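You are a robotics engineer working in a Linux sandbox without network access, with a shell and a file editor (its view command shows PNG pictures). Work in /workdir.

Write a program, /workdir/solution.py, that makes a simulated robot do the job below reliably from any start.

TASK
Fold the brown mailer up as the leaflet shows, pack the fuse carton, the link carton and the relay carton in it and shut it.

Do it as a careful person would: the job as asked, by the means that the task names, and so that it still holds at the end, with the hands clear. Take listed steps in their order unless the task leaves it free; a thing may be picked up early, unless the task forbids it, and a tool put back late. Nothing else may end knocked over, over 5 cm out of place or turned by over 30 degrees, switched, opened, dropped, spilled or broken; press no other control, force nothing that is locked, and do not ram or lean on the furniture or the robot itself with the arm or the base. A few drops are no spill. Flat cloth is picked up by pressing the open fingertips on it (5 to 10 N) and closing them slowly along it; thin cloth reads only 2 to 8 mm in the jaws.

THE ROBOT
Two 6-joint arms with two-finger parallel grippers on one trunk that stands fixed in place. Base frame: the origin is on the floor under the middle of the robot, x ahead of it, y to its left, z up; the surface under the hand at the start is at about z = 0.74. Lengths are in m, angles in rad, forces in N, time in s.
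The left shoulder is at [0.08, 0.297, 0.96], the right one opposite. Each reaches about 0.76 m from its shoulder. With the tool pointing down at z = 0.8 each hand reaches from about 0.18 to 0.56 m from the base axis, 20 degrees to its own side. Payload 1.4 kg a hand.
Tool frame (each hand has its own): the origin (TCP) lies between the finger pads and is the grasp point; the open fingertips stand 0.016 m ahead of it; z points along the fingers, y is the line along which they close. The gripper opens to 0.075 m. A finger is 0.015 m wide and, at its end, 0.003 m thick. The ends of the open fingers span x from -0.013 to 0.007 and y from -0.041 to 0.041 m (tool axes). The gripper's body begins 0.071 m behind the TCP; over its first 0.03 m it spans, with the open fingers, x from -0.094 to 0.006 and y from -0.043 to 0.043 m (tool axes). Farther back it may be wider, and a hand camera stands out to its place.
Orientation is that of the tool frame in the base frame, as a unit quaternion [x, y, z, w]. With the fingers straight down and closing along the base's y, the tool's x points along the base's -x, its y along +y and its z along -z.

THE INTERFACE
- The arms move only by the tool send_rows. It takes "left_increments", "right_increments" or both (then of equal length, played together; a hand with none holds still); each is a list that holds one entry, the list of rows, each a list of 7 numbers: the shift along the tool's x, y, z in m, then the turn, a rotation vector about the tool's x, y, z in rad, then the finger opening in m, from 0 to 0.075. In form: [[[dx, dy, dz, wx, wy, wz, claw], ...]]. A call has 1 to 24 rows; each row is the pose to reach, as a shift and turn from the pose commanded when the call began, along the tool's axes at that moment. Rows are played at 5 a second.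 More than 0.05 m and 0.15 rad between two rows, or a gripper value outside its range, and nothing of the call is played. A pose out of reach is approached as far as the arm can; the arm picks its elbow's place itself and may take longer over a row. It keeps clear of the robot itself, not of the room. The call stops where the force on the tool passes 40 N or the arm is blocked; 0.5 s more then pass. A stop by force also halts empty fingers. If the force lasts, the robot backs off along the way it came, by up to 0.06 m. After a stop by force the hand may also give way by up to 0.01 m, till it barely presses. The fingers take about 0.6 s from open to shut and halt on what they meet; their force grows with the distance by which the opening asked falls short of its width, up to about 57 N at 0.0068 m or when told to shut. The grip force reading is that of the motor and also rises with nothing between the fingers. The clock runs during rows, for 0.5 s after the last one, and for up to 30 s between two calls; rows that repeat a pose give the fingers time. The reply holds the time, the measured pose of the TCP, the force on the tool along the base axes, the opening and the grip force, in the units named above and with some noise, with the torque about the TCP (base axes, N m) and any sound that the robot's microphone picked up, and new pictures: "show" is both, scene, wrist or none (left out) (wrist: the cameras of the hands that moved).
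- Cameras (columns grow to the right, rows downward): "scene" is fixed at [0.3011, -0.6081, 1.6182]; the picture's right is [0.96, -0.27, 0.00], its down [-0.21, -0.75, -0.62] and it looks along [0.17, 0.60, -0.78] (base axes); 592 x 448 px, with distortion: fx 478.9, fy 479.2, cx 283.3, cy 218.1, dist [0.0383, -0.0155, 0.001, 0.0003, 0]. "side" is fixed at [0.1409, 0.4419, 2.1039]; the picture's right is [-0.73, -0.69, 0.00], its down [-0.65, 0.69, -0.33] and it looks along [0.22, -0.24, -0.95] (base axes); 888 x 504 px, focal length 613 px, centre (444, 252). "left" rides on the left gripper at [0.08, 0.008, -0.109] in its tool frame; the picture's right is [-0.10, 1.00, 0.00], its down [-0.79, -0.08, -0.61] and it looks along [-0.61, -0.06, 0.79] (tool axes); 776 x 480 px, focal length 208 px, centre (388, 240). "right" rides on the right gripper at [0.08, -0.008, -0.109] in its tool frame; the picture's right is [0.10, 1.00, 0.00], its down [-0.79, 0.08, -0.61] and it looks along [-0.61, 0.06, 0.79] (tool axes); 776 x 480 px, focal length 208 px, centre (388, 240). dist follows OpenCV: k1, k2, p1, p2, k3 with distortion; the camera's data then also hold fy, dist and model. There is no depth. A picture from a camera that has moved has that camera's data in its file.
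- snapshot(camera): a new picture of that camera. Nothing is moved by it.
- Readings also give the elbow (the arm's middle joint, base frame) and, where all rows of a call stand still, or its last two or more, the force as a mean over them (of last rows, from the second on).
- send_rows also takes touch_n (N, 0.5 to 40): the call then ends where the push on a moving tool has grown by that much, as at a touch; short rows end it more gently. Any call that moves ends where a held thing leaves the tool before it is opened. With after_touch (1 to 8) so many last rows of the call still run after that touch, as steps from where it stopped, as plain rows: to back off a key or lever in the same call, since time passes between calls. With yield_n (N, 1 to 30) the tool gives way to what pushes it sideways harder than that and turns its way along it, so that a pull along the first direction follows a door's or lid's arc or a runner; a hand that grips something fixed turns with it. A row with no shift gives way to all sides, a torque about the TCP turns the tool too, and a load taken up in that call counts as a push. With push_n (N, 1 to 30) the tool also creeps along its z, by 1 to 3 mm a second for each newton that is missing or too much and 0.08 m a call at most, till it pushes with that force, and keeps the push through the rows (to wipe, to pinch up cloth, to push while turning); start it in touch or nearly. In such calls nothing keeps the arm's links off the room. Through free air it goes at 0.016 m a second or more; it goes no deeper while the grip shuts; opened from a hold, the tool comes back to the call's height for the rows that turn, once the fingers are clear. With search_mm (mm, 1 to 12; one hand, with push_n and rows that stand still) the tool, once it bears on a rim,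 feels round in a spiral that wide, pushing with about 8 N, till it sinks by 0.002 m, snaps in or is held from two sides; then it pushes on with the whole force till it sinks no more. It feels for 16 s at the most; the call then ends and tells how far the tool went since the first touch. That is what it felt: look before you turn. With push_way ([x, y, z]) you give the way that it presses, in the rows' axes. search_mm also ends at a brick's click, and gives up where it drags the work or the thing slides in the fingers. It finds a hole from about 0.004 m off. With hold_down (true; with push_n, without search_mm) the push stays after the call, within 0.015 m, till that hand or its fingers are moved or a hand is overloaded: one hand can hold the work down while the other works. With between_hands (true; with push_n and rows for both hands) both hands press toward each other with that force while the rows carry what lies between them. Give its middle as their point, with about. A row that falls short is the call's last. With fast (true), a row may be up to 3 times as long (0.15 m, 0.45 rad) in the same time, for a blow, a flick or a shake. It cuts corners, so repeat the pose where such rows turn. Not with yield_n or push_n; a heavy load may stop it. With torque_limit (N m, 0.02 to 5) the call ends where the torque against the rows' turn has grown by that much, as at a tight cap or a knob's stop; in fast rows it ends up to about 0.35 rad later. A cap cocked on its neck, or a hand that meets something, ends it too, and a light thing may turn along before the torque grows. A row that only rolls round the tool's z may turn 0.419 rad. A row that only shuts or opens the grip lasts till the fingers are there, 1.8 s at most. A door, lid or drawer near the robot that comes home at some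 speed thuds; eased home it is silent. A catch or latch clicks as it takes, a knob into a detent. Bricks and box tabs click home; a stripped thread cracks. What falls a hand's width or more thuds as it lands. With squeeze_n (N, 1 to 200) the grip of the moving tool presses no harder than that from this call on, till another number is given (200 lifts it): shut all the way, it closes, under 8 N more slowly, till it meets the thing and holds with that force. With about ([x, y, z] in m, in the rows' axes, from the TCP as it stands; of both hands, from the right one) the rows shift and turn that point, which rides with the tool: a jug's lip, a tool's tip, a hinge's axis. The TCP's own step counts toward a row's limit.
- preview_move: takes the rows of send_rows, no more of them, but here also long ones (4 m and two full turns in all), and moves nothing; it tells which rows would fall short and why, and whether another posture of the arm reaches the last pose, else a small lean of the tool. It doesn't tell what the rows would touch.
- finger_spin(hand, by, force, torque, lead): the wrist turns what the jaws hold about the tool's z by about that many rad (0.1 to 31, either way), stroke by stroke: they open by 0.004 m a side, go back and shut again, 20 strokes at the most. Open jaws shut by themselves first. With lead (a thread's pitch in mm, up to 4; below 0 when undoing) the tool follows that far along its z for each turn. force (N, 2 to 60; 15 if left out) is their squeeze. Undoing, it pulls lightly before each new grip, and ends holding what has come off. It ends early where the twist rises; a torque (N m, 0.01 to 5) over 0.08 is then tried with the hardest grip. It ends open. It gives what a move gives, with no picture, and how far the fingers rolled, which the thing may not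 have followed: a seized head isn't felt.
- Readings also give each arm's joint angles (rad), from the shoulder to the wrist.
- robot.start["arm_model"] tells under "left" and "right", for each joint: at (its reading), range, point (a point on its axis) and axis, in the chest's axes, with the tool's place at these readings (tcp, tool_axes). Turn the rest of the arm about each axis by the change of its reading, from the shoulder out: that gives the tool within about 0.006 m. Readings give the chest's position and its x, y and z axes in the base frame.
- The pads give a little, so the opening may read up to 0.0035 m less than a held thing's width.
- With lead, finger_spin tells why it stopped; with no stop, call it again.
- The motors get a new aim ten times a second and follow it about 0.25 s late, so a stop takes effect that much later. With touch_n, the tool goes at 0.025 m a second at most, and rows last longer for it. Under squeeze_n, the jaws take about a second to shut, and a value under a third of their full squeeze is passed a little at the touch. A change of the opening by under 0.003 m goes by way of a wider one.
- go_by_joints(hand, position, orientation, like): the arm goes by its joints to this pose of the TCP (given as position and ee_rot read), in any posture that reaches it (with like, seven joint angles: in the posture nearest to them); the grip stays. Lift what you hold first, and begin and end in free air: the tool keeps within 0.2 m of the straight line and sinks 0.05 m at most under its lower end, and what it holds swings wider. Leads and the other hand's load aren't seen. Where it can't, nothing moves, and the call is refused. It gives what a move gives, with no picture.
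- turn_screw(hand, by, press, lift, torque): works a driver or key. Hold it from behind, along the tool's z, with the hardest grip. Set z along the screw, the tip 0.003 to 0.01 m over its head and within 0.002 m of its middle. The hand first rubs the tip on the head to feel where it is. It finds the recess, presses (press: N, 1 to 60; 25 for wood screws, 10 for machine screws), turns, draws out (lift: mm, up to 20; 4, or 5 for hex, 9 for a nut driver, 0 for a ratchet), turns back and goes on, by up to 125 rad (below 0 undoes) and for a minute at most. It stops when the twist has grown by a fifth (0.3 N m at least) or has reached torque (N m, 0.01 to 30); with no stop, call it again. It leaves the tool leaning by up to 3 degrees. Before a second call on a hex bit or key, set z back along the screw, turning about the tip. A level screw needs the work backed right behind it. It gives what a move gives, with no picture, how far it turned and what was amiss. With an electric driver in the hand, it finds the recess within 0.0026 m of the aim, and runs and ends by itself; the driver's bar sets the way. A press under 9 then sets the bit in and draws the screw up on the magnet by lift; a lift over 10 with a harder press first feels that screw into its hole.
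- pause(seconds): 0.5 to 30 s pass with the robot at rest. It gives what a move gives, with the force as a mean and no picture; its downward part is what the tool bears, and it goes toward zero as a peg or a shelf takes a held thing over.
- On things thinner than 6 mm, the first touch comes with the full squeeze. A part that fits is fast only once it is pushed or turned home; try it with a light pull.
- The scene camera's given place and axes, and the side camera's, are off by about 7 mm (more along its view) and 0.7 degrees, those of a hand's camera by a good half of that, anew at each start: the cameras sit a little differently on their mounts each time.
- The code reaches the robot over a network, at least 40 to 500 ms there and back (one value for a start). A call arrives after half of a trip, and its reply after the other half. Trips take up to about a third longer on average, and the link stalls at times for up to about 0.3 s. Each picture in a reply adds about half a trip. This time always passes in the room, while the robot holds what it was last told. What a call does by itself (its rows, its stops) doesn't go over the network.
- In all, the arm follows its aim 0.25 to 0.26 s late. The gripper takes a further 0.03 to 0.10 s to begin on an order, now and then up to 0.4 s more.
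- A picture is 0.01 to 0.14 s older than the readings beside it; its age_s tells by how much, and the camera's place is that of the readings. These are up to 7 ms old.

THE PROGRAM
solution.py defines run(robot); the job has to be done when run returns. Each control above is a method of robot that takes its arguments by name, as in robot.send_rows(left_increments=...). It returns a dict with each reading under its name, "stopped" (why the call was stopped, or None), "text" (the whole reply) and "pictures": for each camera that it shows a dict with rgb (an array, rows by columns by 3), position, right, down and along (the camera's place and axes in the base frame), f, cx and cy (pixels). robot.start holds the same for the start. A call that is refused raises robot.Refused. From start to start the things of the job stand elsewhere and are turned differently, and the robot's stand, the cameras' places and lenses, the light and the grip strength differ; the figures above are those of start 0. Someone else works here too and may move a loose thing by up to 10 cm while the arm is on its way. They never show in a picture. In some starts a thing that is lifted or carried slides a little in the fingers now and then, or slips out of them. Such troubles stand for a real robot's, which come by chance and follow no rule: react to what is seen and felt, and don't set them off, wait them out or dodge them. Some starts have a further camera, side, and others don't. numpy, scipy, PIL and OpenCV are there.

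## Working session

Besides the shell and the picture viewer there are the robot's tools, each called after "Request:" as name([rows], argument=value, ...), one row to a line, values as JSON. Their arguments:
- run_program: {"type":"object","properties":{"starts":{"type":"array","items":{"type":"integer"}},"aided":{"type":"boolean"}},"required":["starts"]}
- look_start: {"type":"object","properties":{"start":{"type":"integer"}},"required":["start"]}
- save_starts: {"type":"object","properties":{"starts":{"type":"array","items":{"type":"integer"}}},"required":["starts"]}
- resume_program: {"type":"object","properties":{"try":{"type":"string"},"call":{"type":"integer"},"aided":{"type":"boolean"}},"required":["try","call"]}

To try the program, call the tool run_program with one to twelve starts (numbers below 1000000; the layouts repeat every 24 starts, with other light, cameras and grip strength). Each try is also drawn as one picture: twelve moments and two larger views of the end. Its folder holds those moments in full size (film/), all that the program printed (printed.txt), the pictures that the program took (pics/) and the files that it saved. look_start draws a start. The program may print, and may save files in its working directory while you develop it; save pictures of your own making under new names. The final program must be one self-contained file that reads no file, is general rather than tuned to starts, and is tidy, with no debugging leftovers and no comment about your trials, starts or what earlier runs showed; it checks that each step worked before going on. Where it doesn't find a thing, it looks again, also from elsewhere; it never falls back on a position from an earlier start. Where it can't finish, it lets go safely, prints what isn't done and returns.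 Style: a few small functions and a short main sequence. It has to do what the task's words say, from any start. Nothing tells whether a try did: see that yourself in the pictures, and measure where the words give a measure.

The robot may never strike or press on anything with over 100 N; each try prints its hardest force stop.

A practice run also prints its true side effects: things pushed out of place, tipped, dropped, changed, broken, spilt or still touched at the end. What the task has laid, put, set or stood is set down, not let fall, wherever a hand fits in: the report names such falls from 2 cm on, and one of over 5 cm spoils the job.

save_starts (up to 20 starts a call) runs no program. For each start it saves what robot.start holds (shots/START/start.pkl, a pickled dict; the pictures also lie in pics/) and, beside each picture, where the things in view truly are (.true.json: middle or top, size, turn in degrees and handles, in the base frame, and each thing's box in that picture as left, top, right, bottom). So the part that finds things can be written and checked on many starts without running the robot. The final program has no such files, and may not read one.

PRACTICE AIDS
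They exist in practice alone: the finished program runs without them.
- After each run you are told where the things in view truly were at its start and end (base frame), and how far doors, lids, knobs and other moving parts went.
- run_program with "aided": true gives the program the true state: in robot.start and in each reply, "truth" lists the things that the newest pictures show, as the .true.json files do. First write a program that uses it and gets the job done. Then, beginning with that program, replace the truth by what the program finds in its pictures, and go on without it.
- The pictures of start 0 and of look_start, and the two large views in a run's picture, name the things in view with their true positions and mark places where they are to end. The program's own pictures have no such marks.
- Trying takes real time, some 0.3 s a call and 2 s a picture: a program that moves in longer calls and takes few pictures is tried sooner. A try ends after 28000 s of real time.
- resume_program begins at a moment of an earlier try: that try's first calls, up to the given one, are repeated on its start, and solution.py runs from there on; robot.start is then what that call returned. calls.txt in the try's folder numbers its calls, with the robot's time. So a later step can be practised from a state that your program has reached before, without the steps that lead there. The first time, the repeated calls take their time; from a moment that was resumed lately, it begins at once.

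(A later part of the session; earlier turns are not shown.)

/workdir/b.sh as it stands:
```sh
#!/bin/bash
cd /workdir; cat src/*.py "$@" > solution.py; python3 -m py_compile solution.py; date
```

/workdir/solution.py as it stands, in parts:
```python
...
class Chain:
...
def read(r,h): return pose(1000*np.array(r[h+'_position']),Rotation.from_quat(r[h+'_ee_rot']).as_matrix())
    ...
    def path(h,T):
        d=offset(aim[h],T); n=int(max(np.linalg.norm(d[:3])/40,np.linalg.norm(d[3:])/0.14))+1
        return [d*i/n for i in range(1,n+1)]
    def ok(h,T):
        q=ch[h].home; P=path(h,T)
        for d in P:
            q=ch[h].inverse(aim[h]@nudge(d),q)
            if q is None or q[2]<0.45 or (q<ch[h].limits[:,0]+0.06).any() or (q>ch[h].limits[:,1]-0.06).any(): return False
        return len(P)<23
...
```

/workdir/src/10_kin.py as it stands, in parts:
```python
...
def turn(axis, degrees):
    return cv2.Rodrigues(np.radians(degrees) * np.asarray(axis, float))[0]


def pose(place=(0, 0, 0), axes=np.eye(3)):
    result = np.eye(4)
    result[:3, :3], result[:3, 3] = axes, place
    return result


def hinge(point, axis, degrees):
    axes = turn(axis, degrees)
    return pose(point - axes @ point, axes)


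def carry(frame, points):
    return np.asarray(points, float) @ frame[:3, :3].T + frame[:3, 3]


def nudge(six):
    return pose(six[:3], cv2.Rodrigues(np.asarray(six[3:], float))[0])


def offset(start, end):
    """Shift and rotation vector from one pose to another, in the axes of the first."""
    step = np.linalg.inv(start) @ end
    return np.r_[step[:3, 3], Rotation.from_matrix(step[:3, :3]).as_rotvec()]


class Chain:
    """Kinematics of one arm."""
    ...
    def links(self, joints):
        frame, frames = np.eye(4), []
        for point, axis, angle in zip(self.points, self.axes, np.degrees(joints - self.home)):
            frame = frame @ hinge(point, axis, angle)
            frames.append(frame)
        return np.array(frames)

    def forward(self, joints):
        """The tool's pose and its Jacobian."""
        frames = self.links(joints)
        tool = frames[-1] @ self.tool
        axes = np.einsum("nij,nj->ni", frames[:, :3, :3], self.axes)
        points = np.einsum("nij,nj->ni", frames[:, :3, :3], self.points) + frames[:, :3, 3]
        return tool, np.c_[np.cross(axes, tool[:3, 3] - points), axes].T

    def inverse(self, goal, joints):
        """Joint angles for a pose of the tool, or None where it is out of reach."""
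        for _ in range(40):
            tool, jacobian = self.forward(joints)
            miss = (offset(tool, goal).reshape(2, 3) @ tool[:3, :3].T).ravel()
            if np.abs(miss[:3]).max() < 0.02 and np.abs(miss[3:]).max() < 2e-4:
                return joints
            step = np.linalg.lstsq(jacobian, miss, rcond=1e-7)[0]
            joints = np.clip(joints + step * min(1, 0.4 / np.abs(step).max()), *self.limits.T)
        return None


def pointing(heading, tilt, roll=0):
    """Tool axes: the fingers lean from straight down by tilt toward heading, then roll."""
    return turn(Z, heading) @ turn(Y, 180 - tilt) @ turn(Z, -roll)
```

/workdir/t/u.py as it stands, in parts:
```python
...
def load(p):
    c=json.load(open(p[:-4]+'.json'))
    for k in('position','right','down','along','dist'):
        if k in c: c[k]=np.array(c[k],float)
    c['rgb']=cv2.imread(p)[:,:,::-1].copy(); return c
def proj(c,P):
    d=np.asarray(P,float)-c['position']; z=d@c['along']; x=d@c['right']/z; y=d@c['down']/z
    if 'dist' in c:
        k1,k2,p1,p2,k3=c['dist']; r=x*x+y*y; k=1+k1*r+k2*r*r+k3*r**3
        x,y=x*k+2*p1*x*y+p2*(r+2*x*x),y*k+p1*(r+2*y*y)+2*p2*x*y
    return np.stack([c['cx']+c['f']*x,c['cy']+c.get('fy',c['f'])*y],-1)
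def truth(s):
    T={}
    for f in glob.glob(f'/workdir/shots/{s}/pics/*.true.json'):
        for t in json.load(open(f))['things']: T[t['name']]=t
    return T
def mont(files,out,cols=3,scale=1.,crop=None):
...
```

```bash
cd /workdir; cat > src/20_model.py <<'E'


# The blank as it lies flat, in mm: x to the right, y toward the lid, z up from the table.
CARD = 3.0


def both_halves(half):
    return half + [(-x, y) for x, y in half[::-1]]


def blank_panels():
    """name: (parent, point on the crease, axis of the crease, outline)"""
    ear = [(100, 62), (151, 62), (154.5, 66), (154.5, 104), (130, 117.5), (100, 120)]
    panels = {
        "floor": (None, (0, 0), X, both_halves([(103.4, -59), (103.4, 59)])),
        "front": ("floor", (0, -59), -X, both_halves(
            [(4, -112), (8, -115), (10, -121.7), (100, -121.7), (100, -59)])),
        "back": ("floor", (0, 59), X, both_halves([(100, 59), (100, 121.8)])),
        "lid": ("back", (0, 121.8), X, both_halves([(92, 121.8), (92, 236.2)])),
        "tuck": ("lid", (0, 236.2), X, both_halves(
            [(87.3, 236.2), (87.3, 271), (84.4, 282), (76, 290.4), (65, 293.3)])),
    }
    for side in (1, -1):
        for name, parent, crease, outline in [
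            ("front ear", "front", 100, [(x, -y) for x, y in ear[::-1]]),
            ("back ear", "back", 100, ear),
            ("outer", "floor", 103.4, [(103.4, -60), (166.4, -60), (166.4, 60), (103.4, 60)]),
            ("rim", ("outer", side), 166.4, [(166.4, -56), (173.2, -56), (173.2, 56), (166.4, 56)]),
            ("inner", ("rim", side), 173.2, [(173.2, -56), (233.5, -53), (233.5, 53), (173.2, 56)]),
            ("wing", "lid", 92, [(92, 124), (102, 126), (115, 133), (130, 148), (146, 172),
                                 (146, 211), (92, 229.5)]),
        ]:
            panels[name, side] = (parent, (side * crease, 0), -side * Y,
                                  [(side * x, y) for x, y in outline[::side]])
    return {name: (parent, np.r_[point, CARD / 2], axis, np.array(outline, float))
            for name, (parent, point, axis, outline) in panels.items()}


PANELS = blank_panels()


def panel_frames(angles):
    frames = {None: np.eye(4)}
    for name, (parent, point, axis, _) in PANELS.items():
        frames[name] = frames[parent] @ hinge(point, axis, angles.get(name, 0))
    return frames
E
cat > t/cal.py <<'E'
import sys,pickle; sys.path.insert(0,'/workdir/t')
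from u import *
exec(open('/workdir/src/10_kin.py').read()+open('/workdir/src/20_model.py').read())
from scipy.ndimage import map_coordinates
def outline(step=4):
    P=[];N=[];ID=[]
    for n,(_,_,_,o) in PANELS.items():
        for k,(a,b) in enumerate(zip(o,np.roll(o,-1,0))):
            L=np.linalg.norm(b-a); t=(b-a)/L; nn=np.array([t[1],-t[0]]); m=max(1,int(L/step))
            for s in (np.arange(m)+.5)/m:
                p=a+s*(b-a); q=p+5*nn
                if all(cv2.pointPolygonTest(v[3].astype(np.float32),tuple(q),False)<0 for v in PANELS.values()): P.append([*p,3]);N.append([*nn,0]);ID.append((n,k))
    return np.array(P),np.array(N),ID
OP,ON,OID=outline()
def campose(c): return pose(1000*c['position'],Rotation.from_matrix(np.c_[c['right'],c['down'],c['along']]).as_matrix())
def pr(c,C,P):
    return proj(dict(c,position=C[:3,3],right=C[:3,0],down=C[:3,1],along=C[:3,2]),P)
def fit(c,C):
    im=cv2.GaussianBlur(c['rgb'].astype(np.float32),(0,0),0.6); s=im.sum(-1)+20
    f=(im[...,0]-im[...,1])/s
    for w in(30,20,10,5,3,3):
        P=OP.copy(); facing=((C[:3,3]-P)*ON).sum(1)>0; P[facing,2]=0
        front=(P-C[:3,3])@C[:3,2]>20
        uv=pr(c,C,P); t=pr(c,C,P+np.cross(Z,ON))-uv; n=np.c_[t[:,1],-t[:,0]]; n/=np.linalg.norm(n,axis=1)[:,None]
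        sc=((pr(c,C,P+ON)-uv)*n).sum(1); n*=np.sign(sc)[:,None]
        k=np.arange(-w-2.5,w+2.6,0.5); q=uv[:,None]+k[None,:,None]*n[:,None]
        v=map_coordinates(f,[q[...,1],q[...,0]],order=1,cval=np.nan)
        a,b=v[:,:-10],v[:,10:]; g=v[:,4:-6]-v[:,6:-4]
        g=np.where((a>0.04)&(b<-0.06)&front[:,None],g,0); g=np.nan_to_num(g)
        i=g.argmax(1); ok=g.max(1)>0.01; r=np.arange(len(i))
        seg=np.stack([v[r,i+j] for j in range(11)],1); fr=((seg-seg[:,-1:])/(seg[:,:1]-seg[:,-1:]+1e-9)).clip(0,1)
        off=k[i]+(fr.sum(1)-0.5)*0.5
        tg=(uv+off[:,None]*n)[ok]
        if ok.sum()<40: return None
        res=least_squares(lambda x:((pr(c,C@nudge(x),P[ok])-tg)*n[ok]).sum(1),np.zeros(6),x_scale=[1,1,1,.005,.005,.005],loss='cauchy',f_scale=max(w/6,.5))
        C=C@nudge(res.x)
    cov=np.linalg.inv(res.jac.T@res.jac)
    return dict(C=C,n=ok.sum(),mad=np.median(abs(res.fun)),sd=np.sqrt(np.diag(cov)),res=[(OID[j],-e/abs(sc[j]),facing[j]) for j,e in zip(np.nonzero(ok)[0],res.fun) if abs(sc[j])>0.7],P=P[ok],tg=tg,nn=n[ok])
if __name__=='__main__':
  out={}
  np.set_printoptions(precision=1,suppress=True,linewidth=200)
  for s in(22,23,18):
    d=f'/workdir/runs/005_start{s}/'; L=pickle.load(open(d+'log.pkl','rb'))
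    t=truth(s)['brown mailer']; B=pose([t['centre'][0]*1000,t['centre'][1]*1000,740],turn(Z,t['yaw']))
    out[s]=dict(B=B,L=L,obs=[])
    for h in('left','right'):
      for f in sorted(glob.glob(d+f'pics/*_{h}.png'))[1:]:
        c=load(f); C0=campose(c)
        Ts=[pose(1000*np.array(r[h+'_position']),Rotation.from_quat(r[h+'_ee_rot']).as_matrix()) if r else np.eye(4) for r in L]
        i=np.argmin([np.linalg.norm(carry(T,[80,0,-109])-C0[:3,3]) for T in Ts]); T=Ts[i]
        r=fit(c,np.linalg.inv(B)@C0)
        if r is None or r['mad']>0.5 or r['sd'][:3].max()>2: continue
        M=np.linalg.inv(T)@C0; Tt=B@r['C']@np.linalg.inv(M)
        if s==22: print(h,i,r['n'],round(r['mad'],2),r['sd'][:3],'dpos',Tt[:3,3]-T[:3,3],'drot',np.degrees(offset(T,Tt)[3:]),'track',T[:3,3]-L[i]['aim'][:3,3],L[i][h+'_ft_force'])
        out[s]['obs'].append(dict(r,h=h,i=i,T=T,M=M,Tt=Tt,c={k:v for k,v in c.items() if k!='rgb'}))
  pickle.dump(out,open('/workdir/t/cal.pkl','wb'))
  from collections import defaultdict
  D=defaultdict(list)
  for s in out:
    for o in out[s]['obs']:
        for k,e,fc in o['res']: D[k].append(e); D['facing',fc].append(e)
  print('; '.join(f'{k} {np.median(v):.1f}' for k,v in sorted(D.items(),key=str) if abs(np.median(v))>0.3 or k[0]=='facing'))
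E
python3 t/cal.py
```

```text
left 4 347 0.12 [0.3 0.2 0.2] dpos [ 0.3 -1.3  7.3] drot [-1.  -1.1 -0.2] track [ 1.2  0.3 -2.2] [1.8, -0.2, -0.7]
left 5 298 0.1 [0.4 0.3 0.2] dpos [ 1.4 -6.4  2.2] drot [-1.3 -1.  -0.2] track [ 1.   0.4 -0.8] [-3.2, 0.1, 0.0]
left 6 309 0.1 [0.6 1.  0.3] dpos [ 3.8  4.1 -3.6] drot [ 1.5 -1.4 -1. ] track [ 1.7  2.4 -0.1] [-1.8, 1.8, 0.2]
left 7 281 0.13 [0.4 0.6 0.2] dpos [ 3.2  4.9 -0.3] drot [ 1.2 -1.4 -0.7] track [0.5 1.2 0.4] [0.4, 0.2, 0.9]
left 8 312 0.12 [0.8 0.6 0.3] dpos [ 4.7  0.6 -2.2] drot [ 1.2 -1.7 -1.4] track [1.6 1.7 0.1] [-2.7, 1.8, 0.4]
left 9 270 0.08 [1.  0.7 0.3] dpos [ 3.7 -1.1 -1.2] drot [ 0.3 -1.9 -0.7] track [-0.7  0.9  1.6] [-4.2, 1.9, -1.8]
left 10 323 0.1 [0.7 0.5 0.2] dpos [5.  0.3 0. ] drot [ 0.3 -1.9  0. ] track [ 1.1  3.4 -0.2] [2.1, 0.9, -0.5]
left 11 202 0.12 [1.1 1.2 0.7] dpos [-1.2 -6.3  0. ] drot [-0.5 -1.7 -0.8] track [ 0.2 -0.8 -2. ] [-0.9, 2.2, 0.8]
left 13 232 0.08 [1.5 1.2 1.1] dpos [ 0.3 -4.   5.8] drot [-0.8 -1.2  0.1] track [1.1 2.1 1.2] [1.9, -1.1, -1.0]
left 14 285 0.14 [0.6 0.8 0.2] dpos [-2.8 -6.1 -1.4] drot [-1.3 -0.5 -1.5] track [-0.3  0.9  1.6] [0.5, 0.3, 0.1]
left 15 299 0.06 [0.5 0.8 0.4] dpos [ 0.3 -6.6  4.2] drot [-0.9 -1.5 -0.8] track [ 0.6 -0.3 -1.6] [1.5, -1.4, -0.2]
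left 16 236 0.08 [0.7 0.6 0.3] dpos [-4.8 -8.4 -0.1] drot [-1.3 -0.3 -0.8] track [1.1 0.9 2.1] [-5.0, 1.9, -1.7]
left 17 211 0.12 [0.9 0.8 0.4] dpos [ 1.9 -6.5 -3.1] drot [-0.8 -1.3 -1. ] track [ 0.9 -0.1  0.3] [2.4, -3.1, 1.3]
left 18 309 0.1 [0.5 0.5 0.2] dpos [ 0.5 -6.   1.2] drot [-1.4 -1.  -0.9] track [ 1.1 -2.3 -1.3] [1.8, -0.7, -0.3]
left 19 226 0.11 [0.6 0.7 0.6] dpos [ 4.  -5.4 -4.5] drot [-0.7 -1.9 -0.6] track [0.1 2.4 2.3] [0.3, 0.4, 0.3]
left 20 208 0.1 [1.3 0.8 0.5] dpos [2.6 5.8 1.8] drot [ 1.2 -1.5 -0.6] track [-1.2  3.7  0.4] [0.4, 0.0, -0.3]
left 21 180 0.09 [1.8 0.5 0.6] dpos [-4.3 -3.7  2.4] drot [-1.   0.4 -0.4] track [1.  0.1 1.8] [-0.3, -0.2, 0.5]
left 22 227 0.08 [0.5 0.3 0.2] dpos [-4.6 -5.8  3.8] drot [-1.2 -0.1 -0.4] track [-0.3  0.3  1. ] [2.7, -1.3, -0.4]
left 23 192 0.1 [1.2 0.8 0.6] dpos [ 3.5 -0.8  0.1] drot [ 0.1 -1.3  0.2] track [-1.3  0.8 -0.3] [-3.5, 1.1, 1.0]
left 24 279 0.14 [0.5 0.8 0.2] dpos [ 3.1  4.4 -1.8] drot [ 1.2 -1.2 -0.3] track [-0.   0.3  0.4] [-0.1, -1.0, -3.0]
left 25 254 0.1 [0.9 0.6 0.2] dpos [ 3.9  4.5 -2.3] drot [ 1.4 -1.6 -0.7] track [0.3 1.5 0.5] [-3.0, 1.8, -0.2]
right 28 293 0.08 [1.  0.6 0.8] dpos [-12.    9.3  15.4] drot [-2.9 -4.  -2.9] track [-1.4 -1.6  1. ] [0.0, 1.2, 1.1]
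right 29 250 0.12 [0.4 0.5 0.1] dpos [-5.  -3.  13.8] drot [-2.1 -3.5 -5.3] track [ 2.  -0.4  3. ] [-1.3, -0.2, 0.2]
right 30 240 0.06 [1.6 0.3 0.5] dpos [-20.4   6.6  22.7] drot [-3.7 -3.  -0.1] track [ 1.1 -1.5  0.4] [0.5, 0.2, 1.1]
right 31 303 0.1 [0.6 0.4 0.4] dpos [-10.7  -1.9  17.9] drot [ 2.7 -3.3 -4.9] track [ 0.7 -0.5 -0.3] [-5.9, -0.4, -0.5]
right 32 293 0.11 [0.7 0.5 0.4] dpos [-16.4  12.4  15.1] drot [-1.8 -4.5 -1.6] track [0.5 0.4 2.9] [-2.1, -2.6, 0.0]
right 33 327 0.13 [0.4 0.5 0.3] dpos [-6.9  3.3 15.7] drot [ 2.  -4.1 -4.2] track [-0.1  1.5 -2.2] [1.7, 0.8, -0.8]
right 35 350 0.09 [0.8 0.6 0.5] dpos [-24.2  10.3  11.4] drot [ 3.8 -1.8  0.1] track [-1.2  1.8 -1.3] [0.4, 2.0, -0.9]
right 36 318 0.14 [1.1 0.6 0.4] dpos [-18.2   5.5  23.9] drot [-5.2 -0.6 -1.3] track [ 0.4 -1.5 -0.9] [0.6, 2.1, -0.6]
right 37 249 0.08 [0.8 0.8 0.6] dpos [-18.3   6.   18.2] drot [ 4.9 -0.8 -2.2] track [-0.6  0.4 -0.7] [0.0, 0.8, -0.4]
right 38 361 0.15 [0.8 0.5 0.4] dpos [-16.2   9.4  21.2] drot [-4.5 -2.8 -1.2] track [ 0.4 -0.2 -0.6] [-0.2, -0.9, 0.1]
right 39 300 0.06 [1.  0.6 0.5] dpos [-9.1 -4.2 21.3] drot [-4.9 -1.5 -4.5] track [ 0.7  0.1 -1.8] [-1.7, 0.5, -0.4]
right 40 298 0.09 [0.7 0.5 0.2] dpos [-17.4  13.5  15.7] drot [-4.4  0.9  0.5] track [-2.4  1.   0.7] [-1.3, -0.9, 0.0]
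right 41 285 0.11 [1.1 0.8 0.5] dpos [-19.7  -0.5  26.5] drot [-5.3  0.9 -1.9] track [ 0.3  1.3 -0.5] [1.0, 1.7, -0.8]
right 42 290 0.09 [0.7 0.4 0.5] dpos [-12.7  -7.3  19.8] drot [-1.2 -3.5 -5.9] track [-0.8 -0.9  0.2] [-2.1, -0.5, 0.9]
right 43 291 0.09 [0.9 0.6 0.4] dpos [-18.6  -1.   26.2] drot [-5.5 -0.3 -2.9] track [ 0.5  0.6 -1.7] [1.3, 0.4, -1.2]
right 45 247 0.06 [1.3 1.5 0.6] dpos [-20.2   8.   19.3] drot [-4.4 -0.3  0.2] track [ 0.3 -0.6  2. ] [-0.1, -0.8, -0.3]
right 46 305 0.12 [0.6 0.9 0.4] dpos [-16.3  10.6  16.1] drot [ 0.  -4.9 -1.9] track [-0.5 -1.3  1.2] [1.3, 1.9, -0.3]
right 47 311 0.13 [0.5 0.4 0.4] dpos [-16.2  -4.5  22.3] drot [ 1.4 -4.2 -4.6] track [0.2 0.1 1.7] [-0.2, 0.7, 0.0]
right 48 352 0.09 [0.4 0.5 0.5] dpos [ 2.  -3.9  6.2] drot [-4.8 -2.1 -5.1] track [ 0.8 -0.3  0.2] [-0.4, -0.2, 0.1]
right 49 241 0.09 [0.6 0.8 0.6] dpos [-7.9 13.4 14.1] drot [-4.8 -0.6  0.5] track [-0.1  0.4 -0.7] [2.7, 2.6, 0.1]
('back', 0) 0.4; ('back', 2) 0.4; ('facing', np.False_) 0.0; ('facing', np.True_) -0.0; ('front', 0) -0.4; ('front', 1) -0.9; ('front', 3) 0.8; ('front', 5) 0.6; ('front', 7) -1.0; ('front', 8) -0.5; ('front', 9) -0.6; ('lid', 0) 0.4; ('lid', 2) 0.5; ('tuck', 6) 0.4; ('tuck', 7) 0.4; (('back ear', 1), 1) -0.3; (('front ear', -1), 1) -0.4; (('front ear', 1), 3) -0.3; (('outer', -1), 1) 0.3; (('wing', -1), 2) -0.3; (('wing', -1), 3) -0.4; (('wing', -1), 4) -0.5; (('wing', -1), 5) -0.5; (('wing', 1), 0) -1.4; (('wing', 1), 1) -0.9; (('wing', 1), 2) -0.4; (('wing', 1), 3) -0.7; (('wing', 1), 4) -0.3
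```

```bash
cd /workdir; cat > t/cal2.py <<'E'
from cal import *
np.set_printoptions(precision=2,suppress=True,linewidth=200)
out=pickle.load(open('/workdir/t/cal.pkl','rb'))
def grav(ch,q):
    F=ch.links(q); ax=np.einsum('nij,nj->ni',F[:,:3,:3],ch.axes); pt=np.einsum('nij,nj->ni',F[:,:3,:3],ch.points)+F[:,:3,3]
    T=F[-1]@ch.tool
    M=[(1,1.4,(pt[1]+pt[2])/2),(2,1.0,(pt[2]+pt[3])/2),(3,.45,(pt[3]+3*pt[4])/4),(4,.4,pt[5]),(5,.7,carry(T,[-40,0,-85]))]
    return np.array([sum(np.cross((c-pt[j])/1000,[0,0,-9.8*m])@ax[j] for k,m,c in M if k>=j) for j in range(6)])
for s in out:
  D=out[s]; L=D['L']
  for h in('left','right'):
    ch=Chain(L[0]['arm_model'][h],np.array([0,0,.96])); O=[o for o in D['obs'] if o['h']==h]
    e=[]
    for o in O:
        qr=np.array(L[o['i']][h+'_joint angles'])[ch.used]; o['q']=ch.inverse(o['T'],qr); e.append(np.r_[offset(ch.forward(qr)[0],o['T'])[:3],1000*(o['q']-qr)])
        o['g']=grav(ch,o['q'])
        pv=L[o['i']-1] or L[o['i']-2]; o['dir']=np.sign(qr-np.array(pv[h+'_joint angles'])[ch.used])
        f=lambda x:((pr(o['c'],o['C']@nudge(x),o['P'])-o['tg'])*o['nn']).sum(1)
        J=np.array([(f(1e-5*v)-f(0*v))/1e-5 for v in np.eye(6)]).T
        cov=np.linalg.inv(J.T@J)*0.6**2+np.diag([.1,.1,.1,.0005,.0005,.0005])**2; o['W']=np.linalg.cholesky(np.linalg.inv(cov)).T
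    print(s,h,'fk err',np.mean(e,0),np.std(e,0))
    def model(x,o): return ch.forward(o['q']+x[:6]+x[12:18]*o['g']+x[18:24]*np.tanh(o['g']/0.05)+x[24:30]*o['dir']+x[30:36]*(o['q']-ch.home))[0]
    for name,idx in[('off',range(12)),('sag',range(18)),('sag+play',range(24)),('sag+play+dir',range(30)),('sag+gain',[*range(18),*range(30,36)]),('all',range(36))]:
        idx=list(idx)+[36,37]; pri=np.r_[[.04]*6,[4]*3,[.007]*3,[.02]*6,[.01]*12,[.02]*6,1,1]
        def full(y): x=np.zeros(38); x[idx]=y*pri[idx]; return x
        def res(y):
            x=full(y); return np.concatenate([o['W']@offset(pose([*x[36:],0])@D['B']@o['C'],model(x,o)@o['M']@nudge(x[6:12])) for o in O]+[y])
        r=least_squares(res,np.zeros(len(idx)),max_nfev=6); x=full(r.x)
        E=np.array([(pose([*x[36:],0])@D['B']@o['C']@np.linalg.inv(o['M']@nudge(x[6:12])))[:3,3]-model(x,o)[:3,3] for o in O])
        print('   ',name,round(r.cost),'tcp rms',np.sqrt((E**2).mean(0)))
        if name in('all',): print('      off',np.degrees(x[:6]),'cam',x[6:9],np.degrees(x[9:12]),'sag',np.degrees(x[12:18]),'\n      play',np.degrees(x[18:24]),'dir',np.degrees(x[24:30]),'gain',x[30:36]*100)
E
cd t; python3 cal2.py
```

```text
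22 left fk err [-0.08 -0.01  0.11  0.01  0.2  -0.1   0.14  0.22  0.21] [0.4  0.27 0.2  0.8  0.91 1.55 1.65 1.   1.03]
    off 2599 tcp rms [0.84 1.06 1.85]
    sag 2087 tcp rms [0.74 1.02 1.68]
    sag+play 2083 tcp rms [0.73 1.03 1.68]
    sag+play+dir 1769 tcp rms [0.56 0.94 1.63]
    sag+gain 1961 tcp rms [0.72 1.06 1.74]
    all 1643 tcp rms [0.57 0.94 1.68]
      off [-0.64  0.33  0.09 -2.03  0.42  0.52] cam [0.97 3.16 5.58] [-0.56  0.02 -0.22] sag [ 0.   -0.11  0.13  0.51 -1.64  0.18] 
      play [-0.    0.02  0.   -0.13  0.1  -0.08] dir [-0.09 -0.02 -0.1  -0.13 -0.02 -0.11] gain [ 0.59  1.65 -0.44 -0.05 -1.1  -0.06]
22 right fk err [-0.02 -0.09  0.05 -0.13  0.01  0.37 -0.47 -0.3   0.08] [0.31 0.27 0.26 0.72 0.68 1.35 1.45 1.09 0.68]
    off 1739 tcp rms [0.74 0.97 1.21]
    sag 1189 tcp rms [0.73 0.73 1.06]
    sag+play 1163 tcp rms [0.73 0.73 1.06]
    sag+play+dir 1118 tcp rms [0.8  0.7  1.03]
    sag+gain 1065 tcp rms [0.71 0.69 1.08]
    all 972 tcp rms [0.74 0.68 1.03]
      off [-0.02 -1.15  1.69 -5.7  -1.13 -2.47] cam [ 3.61  8.67 -7.91] [-0.12  0.04  0.33] sag [ 0.    0.04 -0.08  0.53  1.    0.24] 
      play [-0.   -0.07  0.11  0.22  0.12  0.59] dir [-0.01  0.05  0.06  0.01 -0.08 -0.06] gain [ 0.6  -0.64 -0.72  0.43  1.41  0.21]
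23 left fk err [ 0.12 -0.04  0.    0.02 -0.15  0.41 -0.48 -0.02  0.05] [0.41 0.28 0.32 0.71 1.13 1.34 1.8  1.26 1.09]
    off 1028 tcp rms [0.54 0.81 0.83]
    sag 805 tcp rms [0.55 0.74 0.69]
    sag+play 803 tcp rms [0.55 0.74 0.69]
    sag+play+dir 675 tcp rms [0.45 0.69 0.65]
    sag+gain 710 tcp rms [0.56 0.76 0.73]
    all 567 tcp rms [0.5  0.68 0.7 ]
      off [ 0.16  0.03  0.74 -3.33  1.45 -0.84] cam [ 2.71  0.82 -4.86] [0.1  0.26 0.21] sag [-0.   -0.06  0.03  0.34 -1.06  0.12] 
      play [ 0.    0.    0.04 -0.21  0.05  0.02] dir [-0.07  0.01 -0.04 -0.07 -0.07 -0.03] gain [ 0.59  0.63 -0.69 -0.19 -0.8  -0.09]
23 right fk err [ 0.07  0.12  0.02  0.14  0.05  0.49 -0.37 -0.2  -0.24] [0.27 0.44 0.24 0.61 0.67 1.11 1.97 1.19 0.97]
    off 1237 tcp rms [0.77 1.   0.86]
    sag 777 tcp rms [0.69 0.88 0.76]
    sag+play 769 tcp rms [0.7  0.89 0.75]
    sag+play+dir 706 tcp rms [0.71 0.9  0.72]
    sag+gain 675 tcp rms [0.67 0.86 0.72]
    all 617 tcp rms [0.67 0.88 0.69]
      off [-0.09  0.32  0.45 -1.    1.47 -2.19] cam [ 0.56  2.19 -0.74] [-0.35  0.39  0.02] sag [ 0.   -0.1   0.09  0.75  0.58  0.17] 
      play [ 0.    0.02  0.03 -0.02  0.08 -0.23] dir [-0.    0.03  0.03  0.   -0.07 -0.1 ] gain [ 0.21  1.44 -0.28  0.63  0.64  0.03]
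18 left fk err [ 0.08  0.04  0.04 -0.13  0.13 -0.09  0.29 -0.21 -0.25] [0.24 0.28 0.3  0.59 1.06 1.5  1.51 1.16 1.15]
    off 1658 tcp rms [0.87 0.65 1.06]
    sag 1333 tcp rms [0.86 0.69 0.88]
    sag+play 1325 tcp rms [0.86 0.69 0.88]
    sag+play+dir 1115 tcp rms [0.72 0.82 0.87]
    sag+gain 1148 tcp rms [0.79 0.83 0.85]
    all 1011 tcp rms [0.7  0.87 0.84]
      off [-0.06 -0.98  0.7  -5.57  0.59 -2.8 ] cam [-2.47  0.77  2.17] [-0.14  0.09  0.11] sag [ 0.    0.09 -0.01  0.26 -0.01 -0.05] 
      play [ 0.   -0.06  0.04 -0.35  0.07 -0.45] dir [-0.05 -0.02 -0.08 -0.04 -0.07 -0.05] gain [ 0.01 -1.45 -0.71 -0.55  0.08 -0.26]
18 right fk err [ 0.09 -0.1  -0.02 -0.12  0.04  0.32 -0.45 -0.4  -0.03] [0.25 0.25 0.23 0.82 0.98 1.43 1.57 1.53 1.25]
    off 1553 tcp rms [0.67 1.06 1.08]
    sag 962 tcp rms [0.69 0.91 0.78]
    sag+play 940 tcp rms [0.69 0.88 0.78]
    sag+play+dir 795 tcp rms [0.65 0.81 0.74]
    sag+gain 799 tcp rms [0.66 0.94 0.83]
    all 665 tcp rms [0.63 0.83 0.8 ]
      off [-0.   -0.47  1.01 -3.99  0.49 -1.63] cam [-1.88  0.35 -3.6 ] [0.16 0.43 0.27] sag [ 0.   -0.08  0.06  0.62  0.16  0.18] 
      play [ 0.   -0.03  0.06  0.02  0.09 -0.19] dir [-0.04  0.03  0.02  0.   -0.14 -0.12] gain [ 0.4   1.1  -0.57  0.42  0.72 -0.  ]
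```

```bash
cd /workdir
cat > t/cal3.py <<'E'
exec(open('/workdir/t/cal2.py').read().replace("[('off',range(12)),('sag',range(18)),('sag+play',range(24)),('sag+play+dir',range(30)),('sag+gain',[*range(18),*range(30,36)]),('all',range(36))]","[('off',range(12))]").replace("        if name in('all',)","        CAL[s,h]=x[:12];CAL[s]=D['B']\n        if name in('all',)").replace("def grav","CAL={}\ndef grav"))
pickle.dump(CAL,open('/workdir/t/CAL.pkl','wb'))
E
cd t; python3 cal3.py >/dev/null; cd ..
cat > src/30_arm.py <<'E'


class Trouble(Exception):
    """A step did not work."""


class Hand:
    """One arm. Poses are true ones in mm; bias holds by how much its joints are misread."""

    def __init__(self, name, start):
        self.name, self.side = name, 1 if name == "right" else -1
        self.chain = Chain(start["arm_model"][name], np.array(start["chest position"]))
        self.bias, self.mount = np.zeros(6), np.zeros(6)
        self.gap = 1000 * start[name + "_finger_gap"]
        self.read(start)
        self.aim = self.joints

    def read(self, reply):
        joints = np.array(reply[self.name + "_joint angles"])[self.chain.used]
        told = pose(1000 * np.array(reply[self.name + "_position"]),
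                    Rotation.from_quat(reply[self.name + "_ee_rot"]).as_matrix())
        exact = self.chain.inverse(told, joints)
        self.joints = joints if exact is None else exact
        self.force = np.array(reply[self.name + "_ft_force"])
        self.opening = 1000 * reply[self.name + "_finger_gap"]

    def true(self, joints):
        return self.chain.forward(joints + self.bias)[0]

    @property
    def at(self):
        return self.true(self.joints)

    @property
    def goal(self):
        return self.true(self.aim)

    def solve(self, goal, near):
        return self.chain.inverse(goal, near, self.bias)


def between(start, end, share):
    return start @ nudge(share * offset(start, end))


class Cell:
    def __init__(self, robot):
        self.robot, self.reply = robot, robot.start
        self.left, self.right = Hand("left", robot.start), Hand("right", robot.start)
        self.hands = {-1: self.left, 1: self.right}

    def take(self, reply):
        self.reply = reply
        for hand in self.hands.values():
            hand.read(reply)

    def move(self, paths, speed=150, settle=0, **options):
        """paths: {hand: [pose or (pose, gap), ...]}, all of one length."""
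        rows = {hand: [] for hand in paths}
        last = {hand: (hand.goal, hand.gap) for hand in paths}
        for step in zip(*paths.values()):
            step = {hand: s if isinstance(s, tuple) else (s, last[hand][1]) for hand, s in zip(paths, step)}
            spans = np.array([offset(last[hand][0], step[hand][0]) for hand in paths]).reshape(-1, 2, 3)
            shift, angle = np.linalg.norm(spans, axis=2).max(0)
            count = int(max(shift / (0.2 * speed), angle / 0.13)) + 1
            for hand in paths:
                for share in np.arange(1, count + 1) / count:
                    goal = between(last[hand][0], step[hand][0], share)
                    joints = hand.solve(goal, rows[hand][-1][0] if rows[hand] else hand.aim)
                    if joints is None:
                        raise Trouble(f"the {hand.name} hand cannot reach {goal[:3, 3].round()} {goal[:3,2].round(2)}")
                    rows[hand].append((joints, last[hand][1] + share * (step[hand][1] - last[hand][1])))
            last = step
        rows = {hand: part + part[-1:] * settle for hand, part in rows.items()}
        for first in range(0, len(next(iter(rows.values()))), 24):
            if not self.send({hand: part[first:first + 24] for hand, part in rows.items()}, options):
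                return False
        return True

    def send(self, rows, options):
        increments = {}
        for hand, part in rows.items():
            start = hand.chain.forward(hand.aim)[0]
            increments[hand.name + "_increments"] = [[
                (np.r_[offset(start, hand.chain.forward(joints)[0]), np.clip(gap, 0, 75)]
                 / [1000, 1000, 1000, 1, 1, 1, 1000]).tolist() for joints, gap in part]]
        self.take(self.robot.send_rows(**increments, **options))
        whole = not self.reply["stopped"] and "out of reach" not in self.reply["text"]
        for hand, part in rows.items():
            hand.aim, hand.gap = part[-1] if whole else (hand.joints, part[-1][1])
        return whole
E
python3 - <<'E'
s=open('/workdir/src/10_kin.py').read()
s=s.replace("def inverse(self, goal, joints):","def inverse(self, goal, joints, bias=0):").replace("tool, jacobian = self.forward(joints)\n","tool, jacobian = self.forward(joints + bias)\n")
open('/workdir/src/10_kin.py','w').write(s)
E
cat > exp/dev.py <<'E'

import pickle
np.set_printoptions(precision=1,suppress=True,linewidth=200)
LOG=open('log.txt','w'); REC=[]
def log(*a): print(*a,file=LOG,flush=True)
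STD={'stopped','text','clock','pictures','truth','chest position','chest axes'}
def setup(robot,s):
    c=Cell(robot); CAL=pickle.load(open('/workdir/t/CAL.pkl','rb'))
    for h in c.hands.values(): h.bias,h.mount=CAL[s,h.name][:6],CAL[s,h.name][6:]
    c.B=CAL[s]; take=c.take; c.n=0
    def t(r):
        take(r); c.n+=1
        x={k:v for k,v in r.items() if k not in STD and not k.startswith(('left_','right_')) and 'allow' not in k}
        if x or r['stopped']: log('  #',c.n,r['stopped'],x)
        REC.append(dict(n=c.n,at={h.name:h.at for h in c.hands.values()},goal={h.name:h.goal for h in c.hands.values()},q={h.name:h.joints for h in c.hands.values()},pics=r['pictures'],truth=r.get('truth')))
    c.take=t
    return c
def tip(p,R,t=(0,0,16)): return pose(np.asarray(p,float)-R@t,R)
def state(c,tag=''):
    Bi=np.linalg.inv(c.B); T={t['name']:t for t in c.reply.get('truth') or []}
    m=T.get('brown mailer',{})
    log(c.n,tag,'t',c.reply['clock'],*[f"{h.name[0]} tip{carry(Bi@h.at,[0,0,16])} err{Bi[:3,:3]@(h.at-h.goal)[:3,3]} F{Bi[:3,:3]@h.force} g{h.opening:.1f}" for h in c.hands.values()],
      *((m.get('centre'),m.get('yaw'),m.get('tilt'),{n[13:]:t['now'] for n,t in T.items() if abs(t.get('now',0))>0}) if c.reply['pictures'] or 1 else ()))
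def done(): pickle.dump(REC,open('rec.pkl','wb'))
E
cat > exp/e.py <<'E'

def run(robot):
    c=setup(robot,18); L,R=c.left,c.right
    c.move({L:[(pose([400,60,1010],pointing(-90,88)),75)],R:[(pose([330,-50,900],pointing(0,20)),0)]},settle=1,show='wrist')
    for roll,g in((0,0),(-45,0),(-90,0),(-90,40),(-90,75),(45,75),(90,75),(90,0),(135,0)):
        c.move({L:[L.goal],R:[(pose([330,-50,900],pointing(0,20))@hinge(np.array([-44,0,0]),-Z,roll+20 if roll==-90 else roll),g)]},settle=2,show='wrist')
        state(c)
    done()
E
./b.sh exp/dev.py exp/e.py
```

```text
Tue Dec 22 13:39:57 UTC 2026
```

Request:
run_program(starts=[18], aided=true)

```text
start 18: the program ran to its end; ended at 28 s after 10 calls; force stops 0; side effects: none; picture: runs/006_start18/film.png
truly, at the start (base frame, m): brown mailer middle [0.409, -0.043, 0.741], turned -93.0 degrees; fuse carton middle [0.433, 0.261, 0.754], turned -68.0 degrees; brown mailer inside top [0.413, -0.043, 0.743], turned -93.0 degrees; link carton middle [0.328, -0.363, 0.752], turned -79.0 degrees; relay carton middle [0.325, 0.262, 0.755], turned -172.0 degrees; brown mailer right front ear middle [0.313, -0.165, 0.741], turned to -0.0 degrees (shut 90.0, open 0.0); brown mailer front wall middle [0.319, -0.038, 0.741], turned to 0.0 degrees (shut 90.0, open 0.0); brown mailer right outer wall middle [0.402, -0.178, 0.741], turned to -0.0 degrees (shut 90.0, open 0.0); brown mailer right wall top middle [0.4, -0.213, 0.741], turned to 0.0 degrees (shut 90.0, open 0.0); brown mailer right inner wall middle [0.398, -0.247, 0.741], turned to 0.0 degrees (shut 90.0, open 0.0); brown mailer right back ear middle [0.491, -0.174, 0.741], turned to 0.0 degrees (shut 90.0, open 0.0); brown mailer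 back wall middle [0.499, -0.048, 0.741], turned to -0.0 degrees (shut 90.0, open 0.0); brown mailer left front ear middle [0.326, 0.087, 0.741], turned to -0.0 degrees (shut 90.0, open 0.0); brown mailer left outer wall middle [0.416, 0.092, 0.741], turned to -0.0 degrees (shut 90.0, open 0.0); brown mailer left wall top middle [0.418, 0.126, 0.741], turned to 0.0 degrees (shut 90.0, open 0.0); brown mailer left back ear middle [0.504, 0.078, 0.741], turned to 0.0 degrees (shut 90.0, open 0.0)
truly, at the end (base frame, m): brown mailer middle [0.409, -0.043, 0.741], turned -93.0 degrees; fuse carton middle [0.433, 0.261, 0.754], turned -68.0 degrees; brown mailer inside top [0.413, -0.043, 0.743], turned -93.0 degrees; link carton middle [0.328, -0.363, 0.752], turned -79.0 degrees; relay carton middle [0.325, 0.262, 0.755], turned -172.0 degrees; brown mailer front wall middle [0.319, -0.038, 0.741], turned to 0.0 degrees (shut 90.0, open 0.0); brown mailer right outer wall middle [0.402, -0.178, 0.741], turned to -0.0 degrees (shut 90.0, open 0.0); brown mailer right front ear middle [0.313, -0.165, 0.741], turned to -0.0 degrees (shut 90.0, open 0.0); brown mailer back wall middle [0.499, -0.048, 0.741], turned to -0.0 degrees (shut 90.0, open 0.0); brown mailer right wall top middle [0.4, -0.213, 0.741], turned to 0.0 degrees (shut 90.0, open 0.0); brown mailer right back ear middle [0.491, -0.174, 0.741], turned to 0.0 degrees (shut 90.0, open 0.0); brown mailer right inner wall middle [0.398, -0.247, 0.741], turned to 0.0 degrees (shut 90.0, open 0.0); brown mailer left outer wall middle [0.416, 0.092, 0.741], turned to -0.0 degrees (shut 90.0, open 0.0); brown mailer left front ear middle [0.326, 0.087, 0.741], turned to -0.0 degrees (shut 90.0, open 0.0); brown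 mailer left back ear middle [0.504, 0.078, 0.741], turned to 0.0 degrees (shut 90.0, open 0.0); brown mailer lid middle [0.588, -0.053, 0.741], turned to -0.0 degrees (shut 90.0, open 0.0)
truly, parts that move: brown mailer right front ear turns from 90 (shut) to 0 (open) degrees: -0 at the start, -0 to -0 on the way, -0 at the end; brown mailer front wall turns from 90 (shut) to 0 (open) degrees: 0 at the start, 0 to 0 on the way, 0 at the end; brown mailer right outer wall turns from 90 (shut) to 0 (open) degrees: -0 at the start, -0 to -0 on the way, -0 at the end; brown mailer right wall top turns from 90 (shut) to 0 (open) degrees: 0 at the start, 0 to 0 on the way, 0 at the end; brown mailer right inner wall turns from 90 (shut) to 0 (open) degrees: 0 at the start, 0 to 0 on the way, 0 at the end; brown mailer right back ear turns from 90 (shut) to 0 (open) degrees: 0 at the start, 0 to 0 on the way, 0 at the end; brown mailer back wall turns from 90 (shut) to 0 (open) degrees: -0 at the start, -0 to -0 on the way, -0 at the end; brown mailer left front ear turns from 90 (shut) to 0 (open) degrees: -0 at the start, -0 to -0 on the way, -0 at the end
```

```bash
cd /workdir; cat > t/fing.py <<'E'
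from cal import *
CAL=pickle.load(open('/workdir/t/CAL.pkl','rb')); R=pickle.load(open('/workdir/runs/006_start18/rec.pkl','rb'))
M=pickle.load(open('/workdir/t/cal.pkl','rb'))[18]['obs'][0]['M']@nudge(CAL[18,'left'][6:])
ims=[]
for k,ax,off in((1,0,0),(4,1,0),(7,1,-10),(8,1,-10)):
    r=R[k]; c=r['pictures']['left']; C=np.linalg.inv(r['at']['right'])@r['at']['left']@M; print(C[:3,3])
    U,V=np.meshgrid(np.arange(-110,110,.25),np.arange(-130,30,.25))
    P=np.stack([U,U*0,V] if ax==0 else [U*0+off,U,V],-1); uv=pr(c,C,P).astype(np.float32)
    im=cv2.remap(c['rgb'][:,:,::-1],uv[...,0],uv[...,1],cv2.INTER_CUBIC); im=(255*(im/255.)**.6).astype(np.uint8); g=im.copy()
    for x in range(-100,101,10): cv2.line(g,((x+110)*4,0),((x+110)*4,999),(0,0,255) if x%50==0 else (0,255,255))
    for x in range(-130,31,10): cv2.line(g,(0,(x+130)*4),(999,(x+130)*4),(0,0,255) if x%50==0 else (0,255,255))
    ims.append(cv2.addWeighted(im,.7,g,.3,0))
mont(ims,'/workdir/v/a.jpg',2)
E
cd t; python3 fing.py
```

```text
Traceback (most recent call last):
  File "/workdir/t/fing.py", line 6, in <module>
    r=R[k]; c=r['pictures']['left']; C=np.linalg.inv(r['at']['right'])@r['at']['left']@M; print(C[:3,3])
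              ~^^^^^^^^^^^^
KeyError: 'pictures'
```

View /workdir/v/a.jpg

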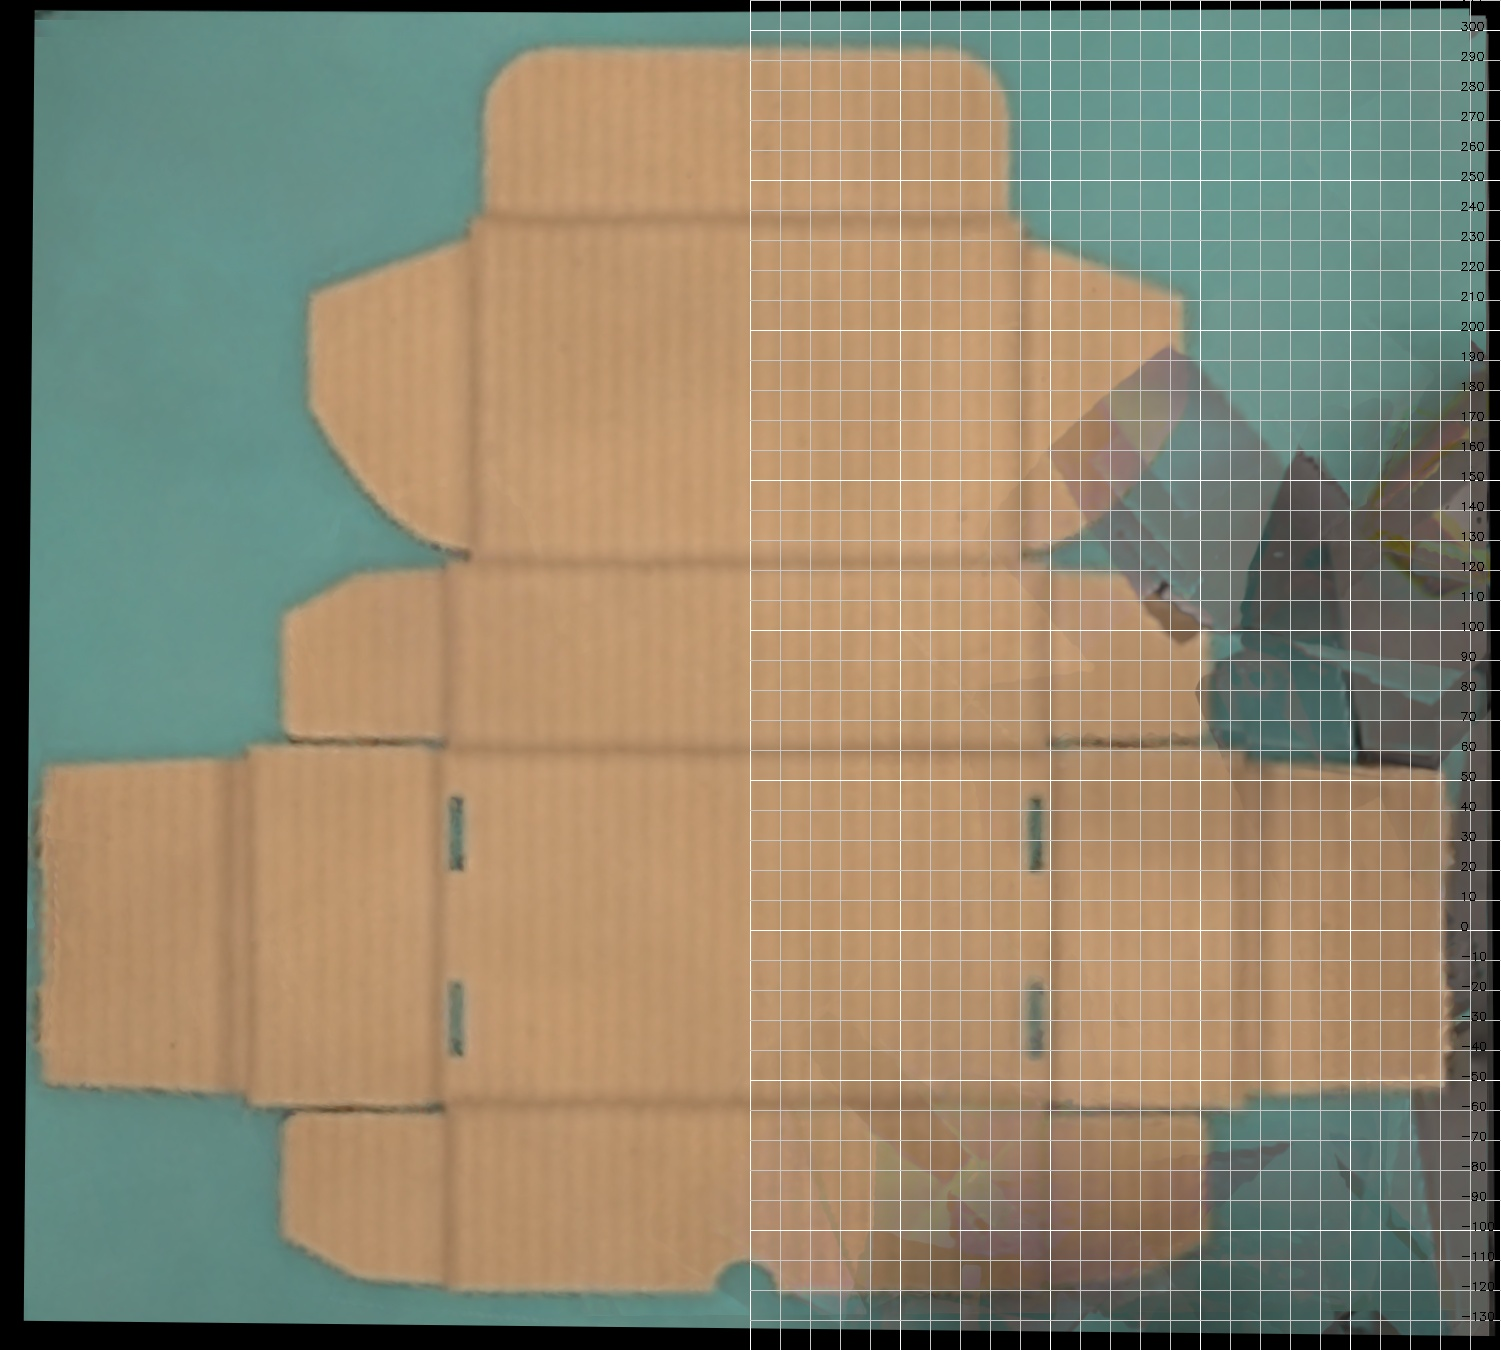

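```bash
cd /workdir/t; rm -f ../v/a.jpg; sed -i "s/r\['pictures'\]/r['pics']/; s/a.jpg',2)/a.jpg',2,.8)/" fing.py; python3 fing.py
```

```text
[-81.96894494 221.47250435  -9.20434005]
[151.03713685 111.90343314  -9.27424778]
[-265.33054199  -37.19215841   -8.78655806]
[-265.22789541  -37.25446295   -8.65523296]
```

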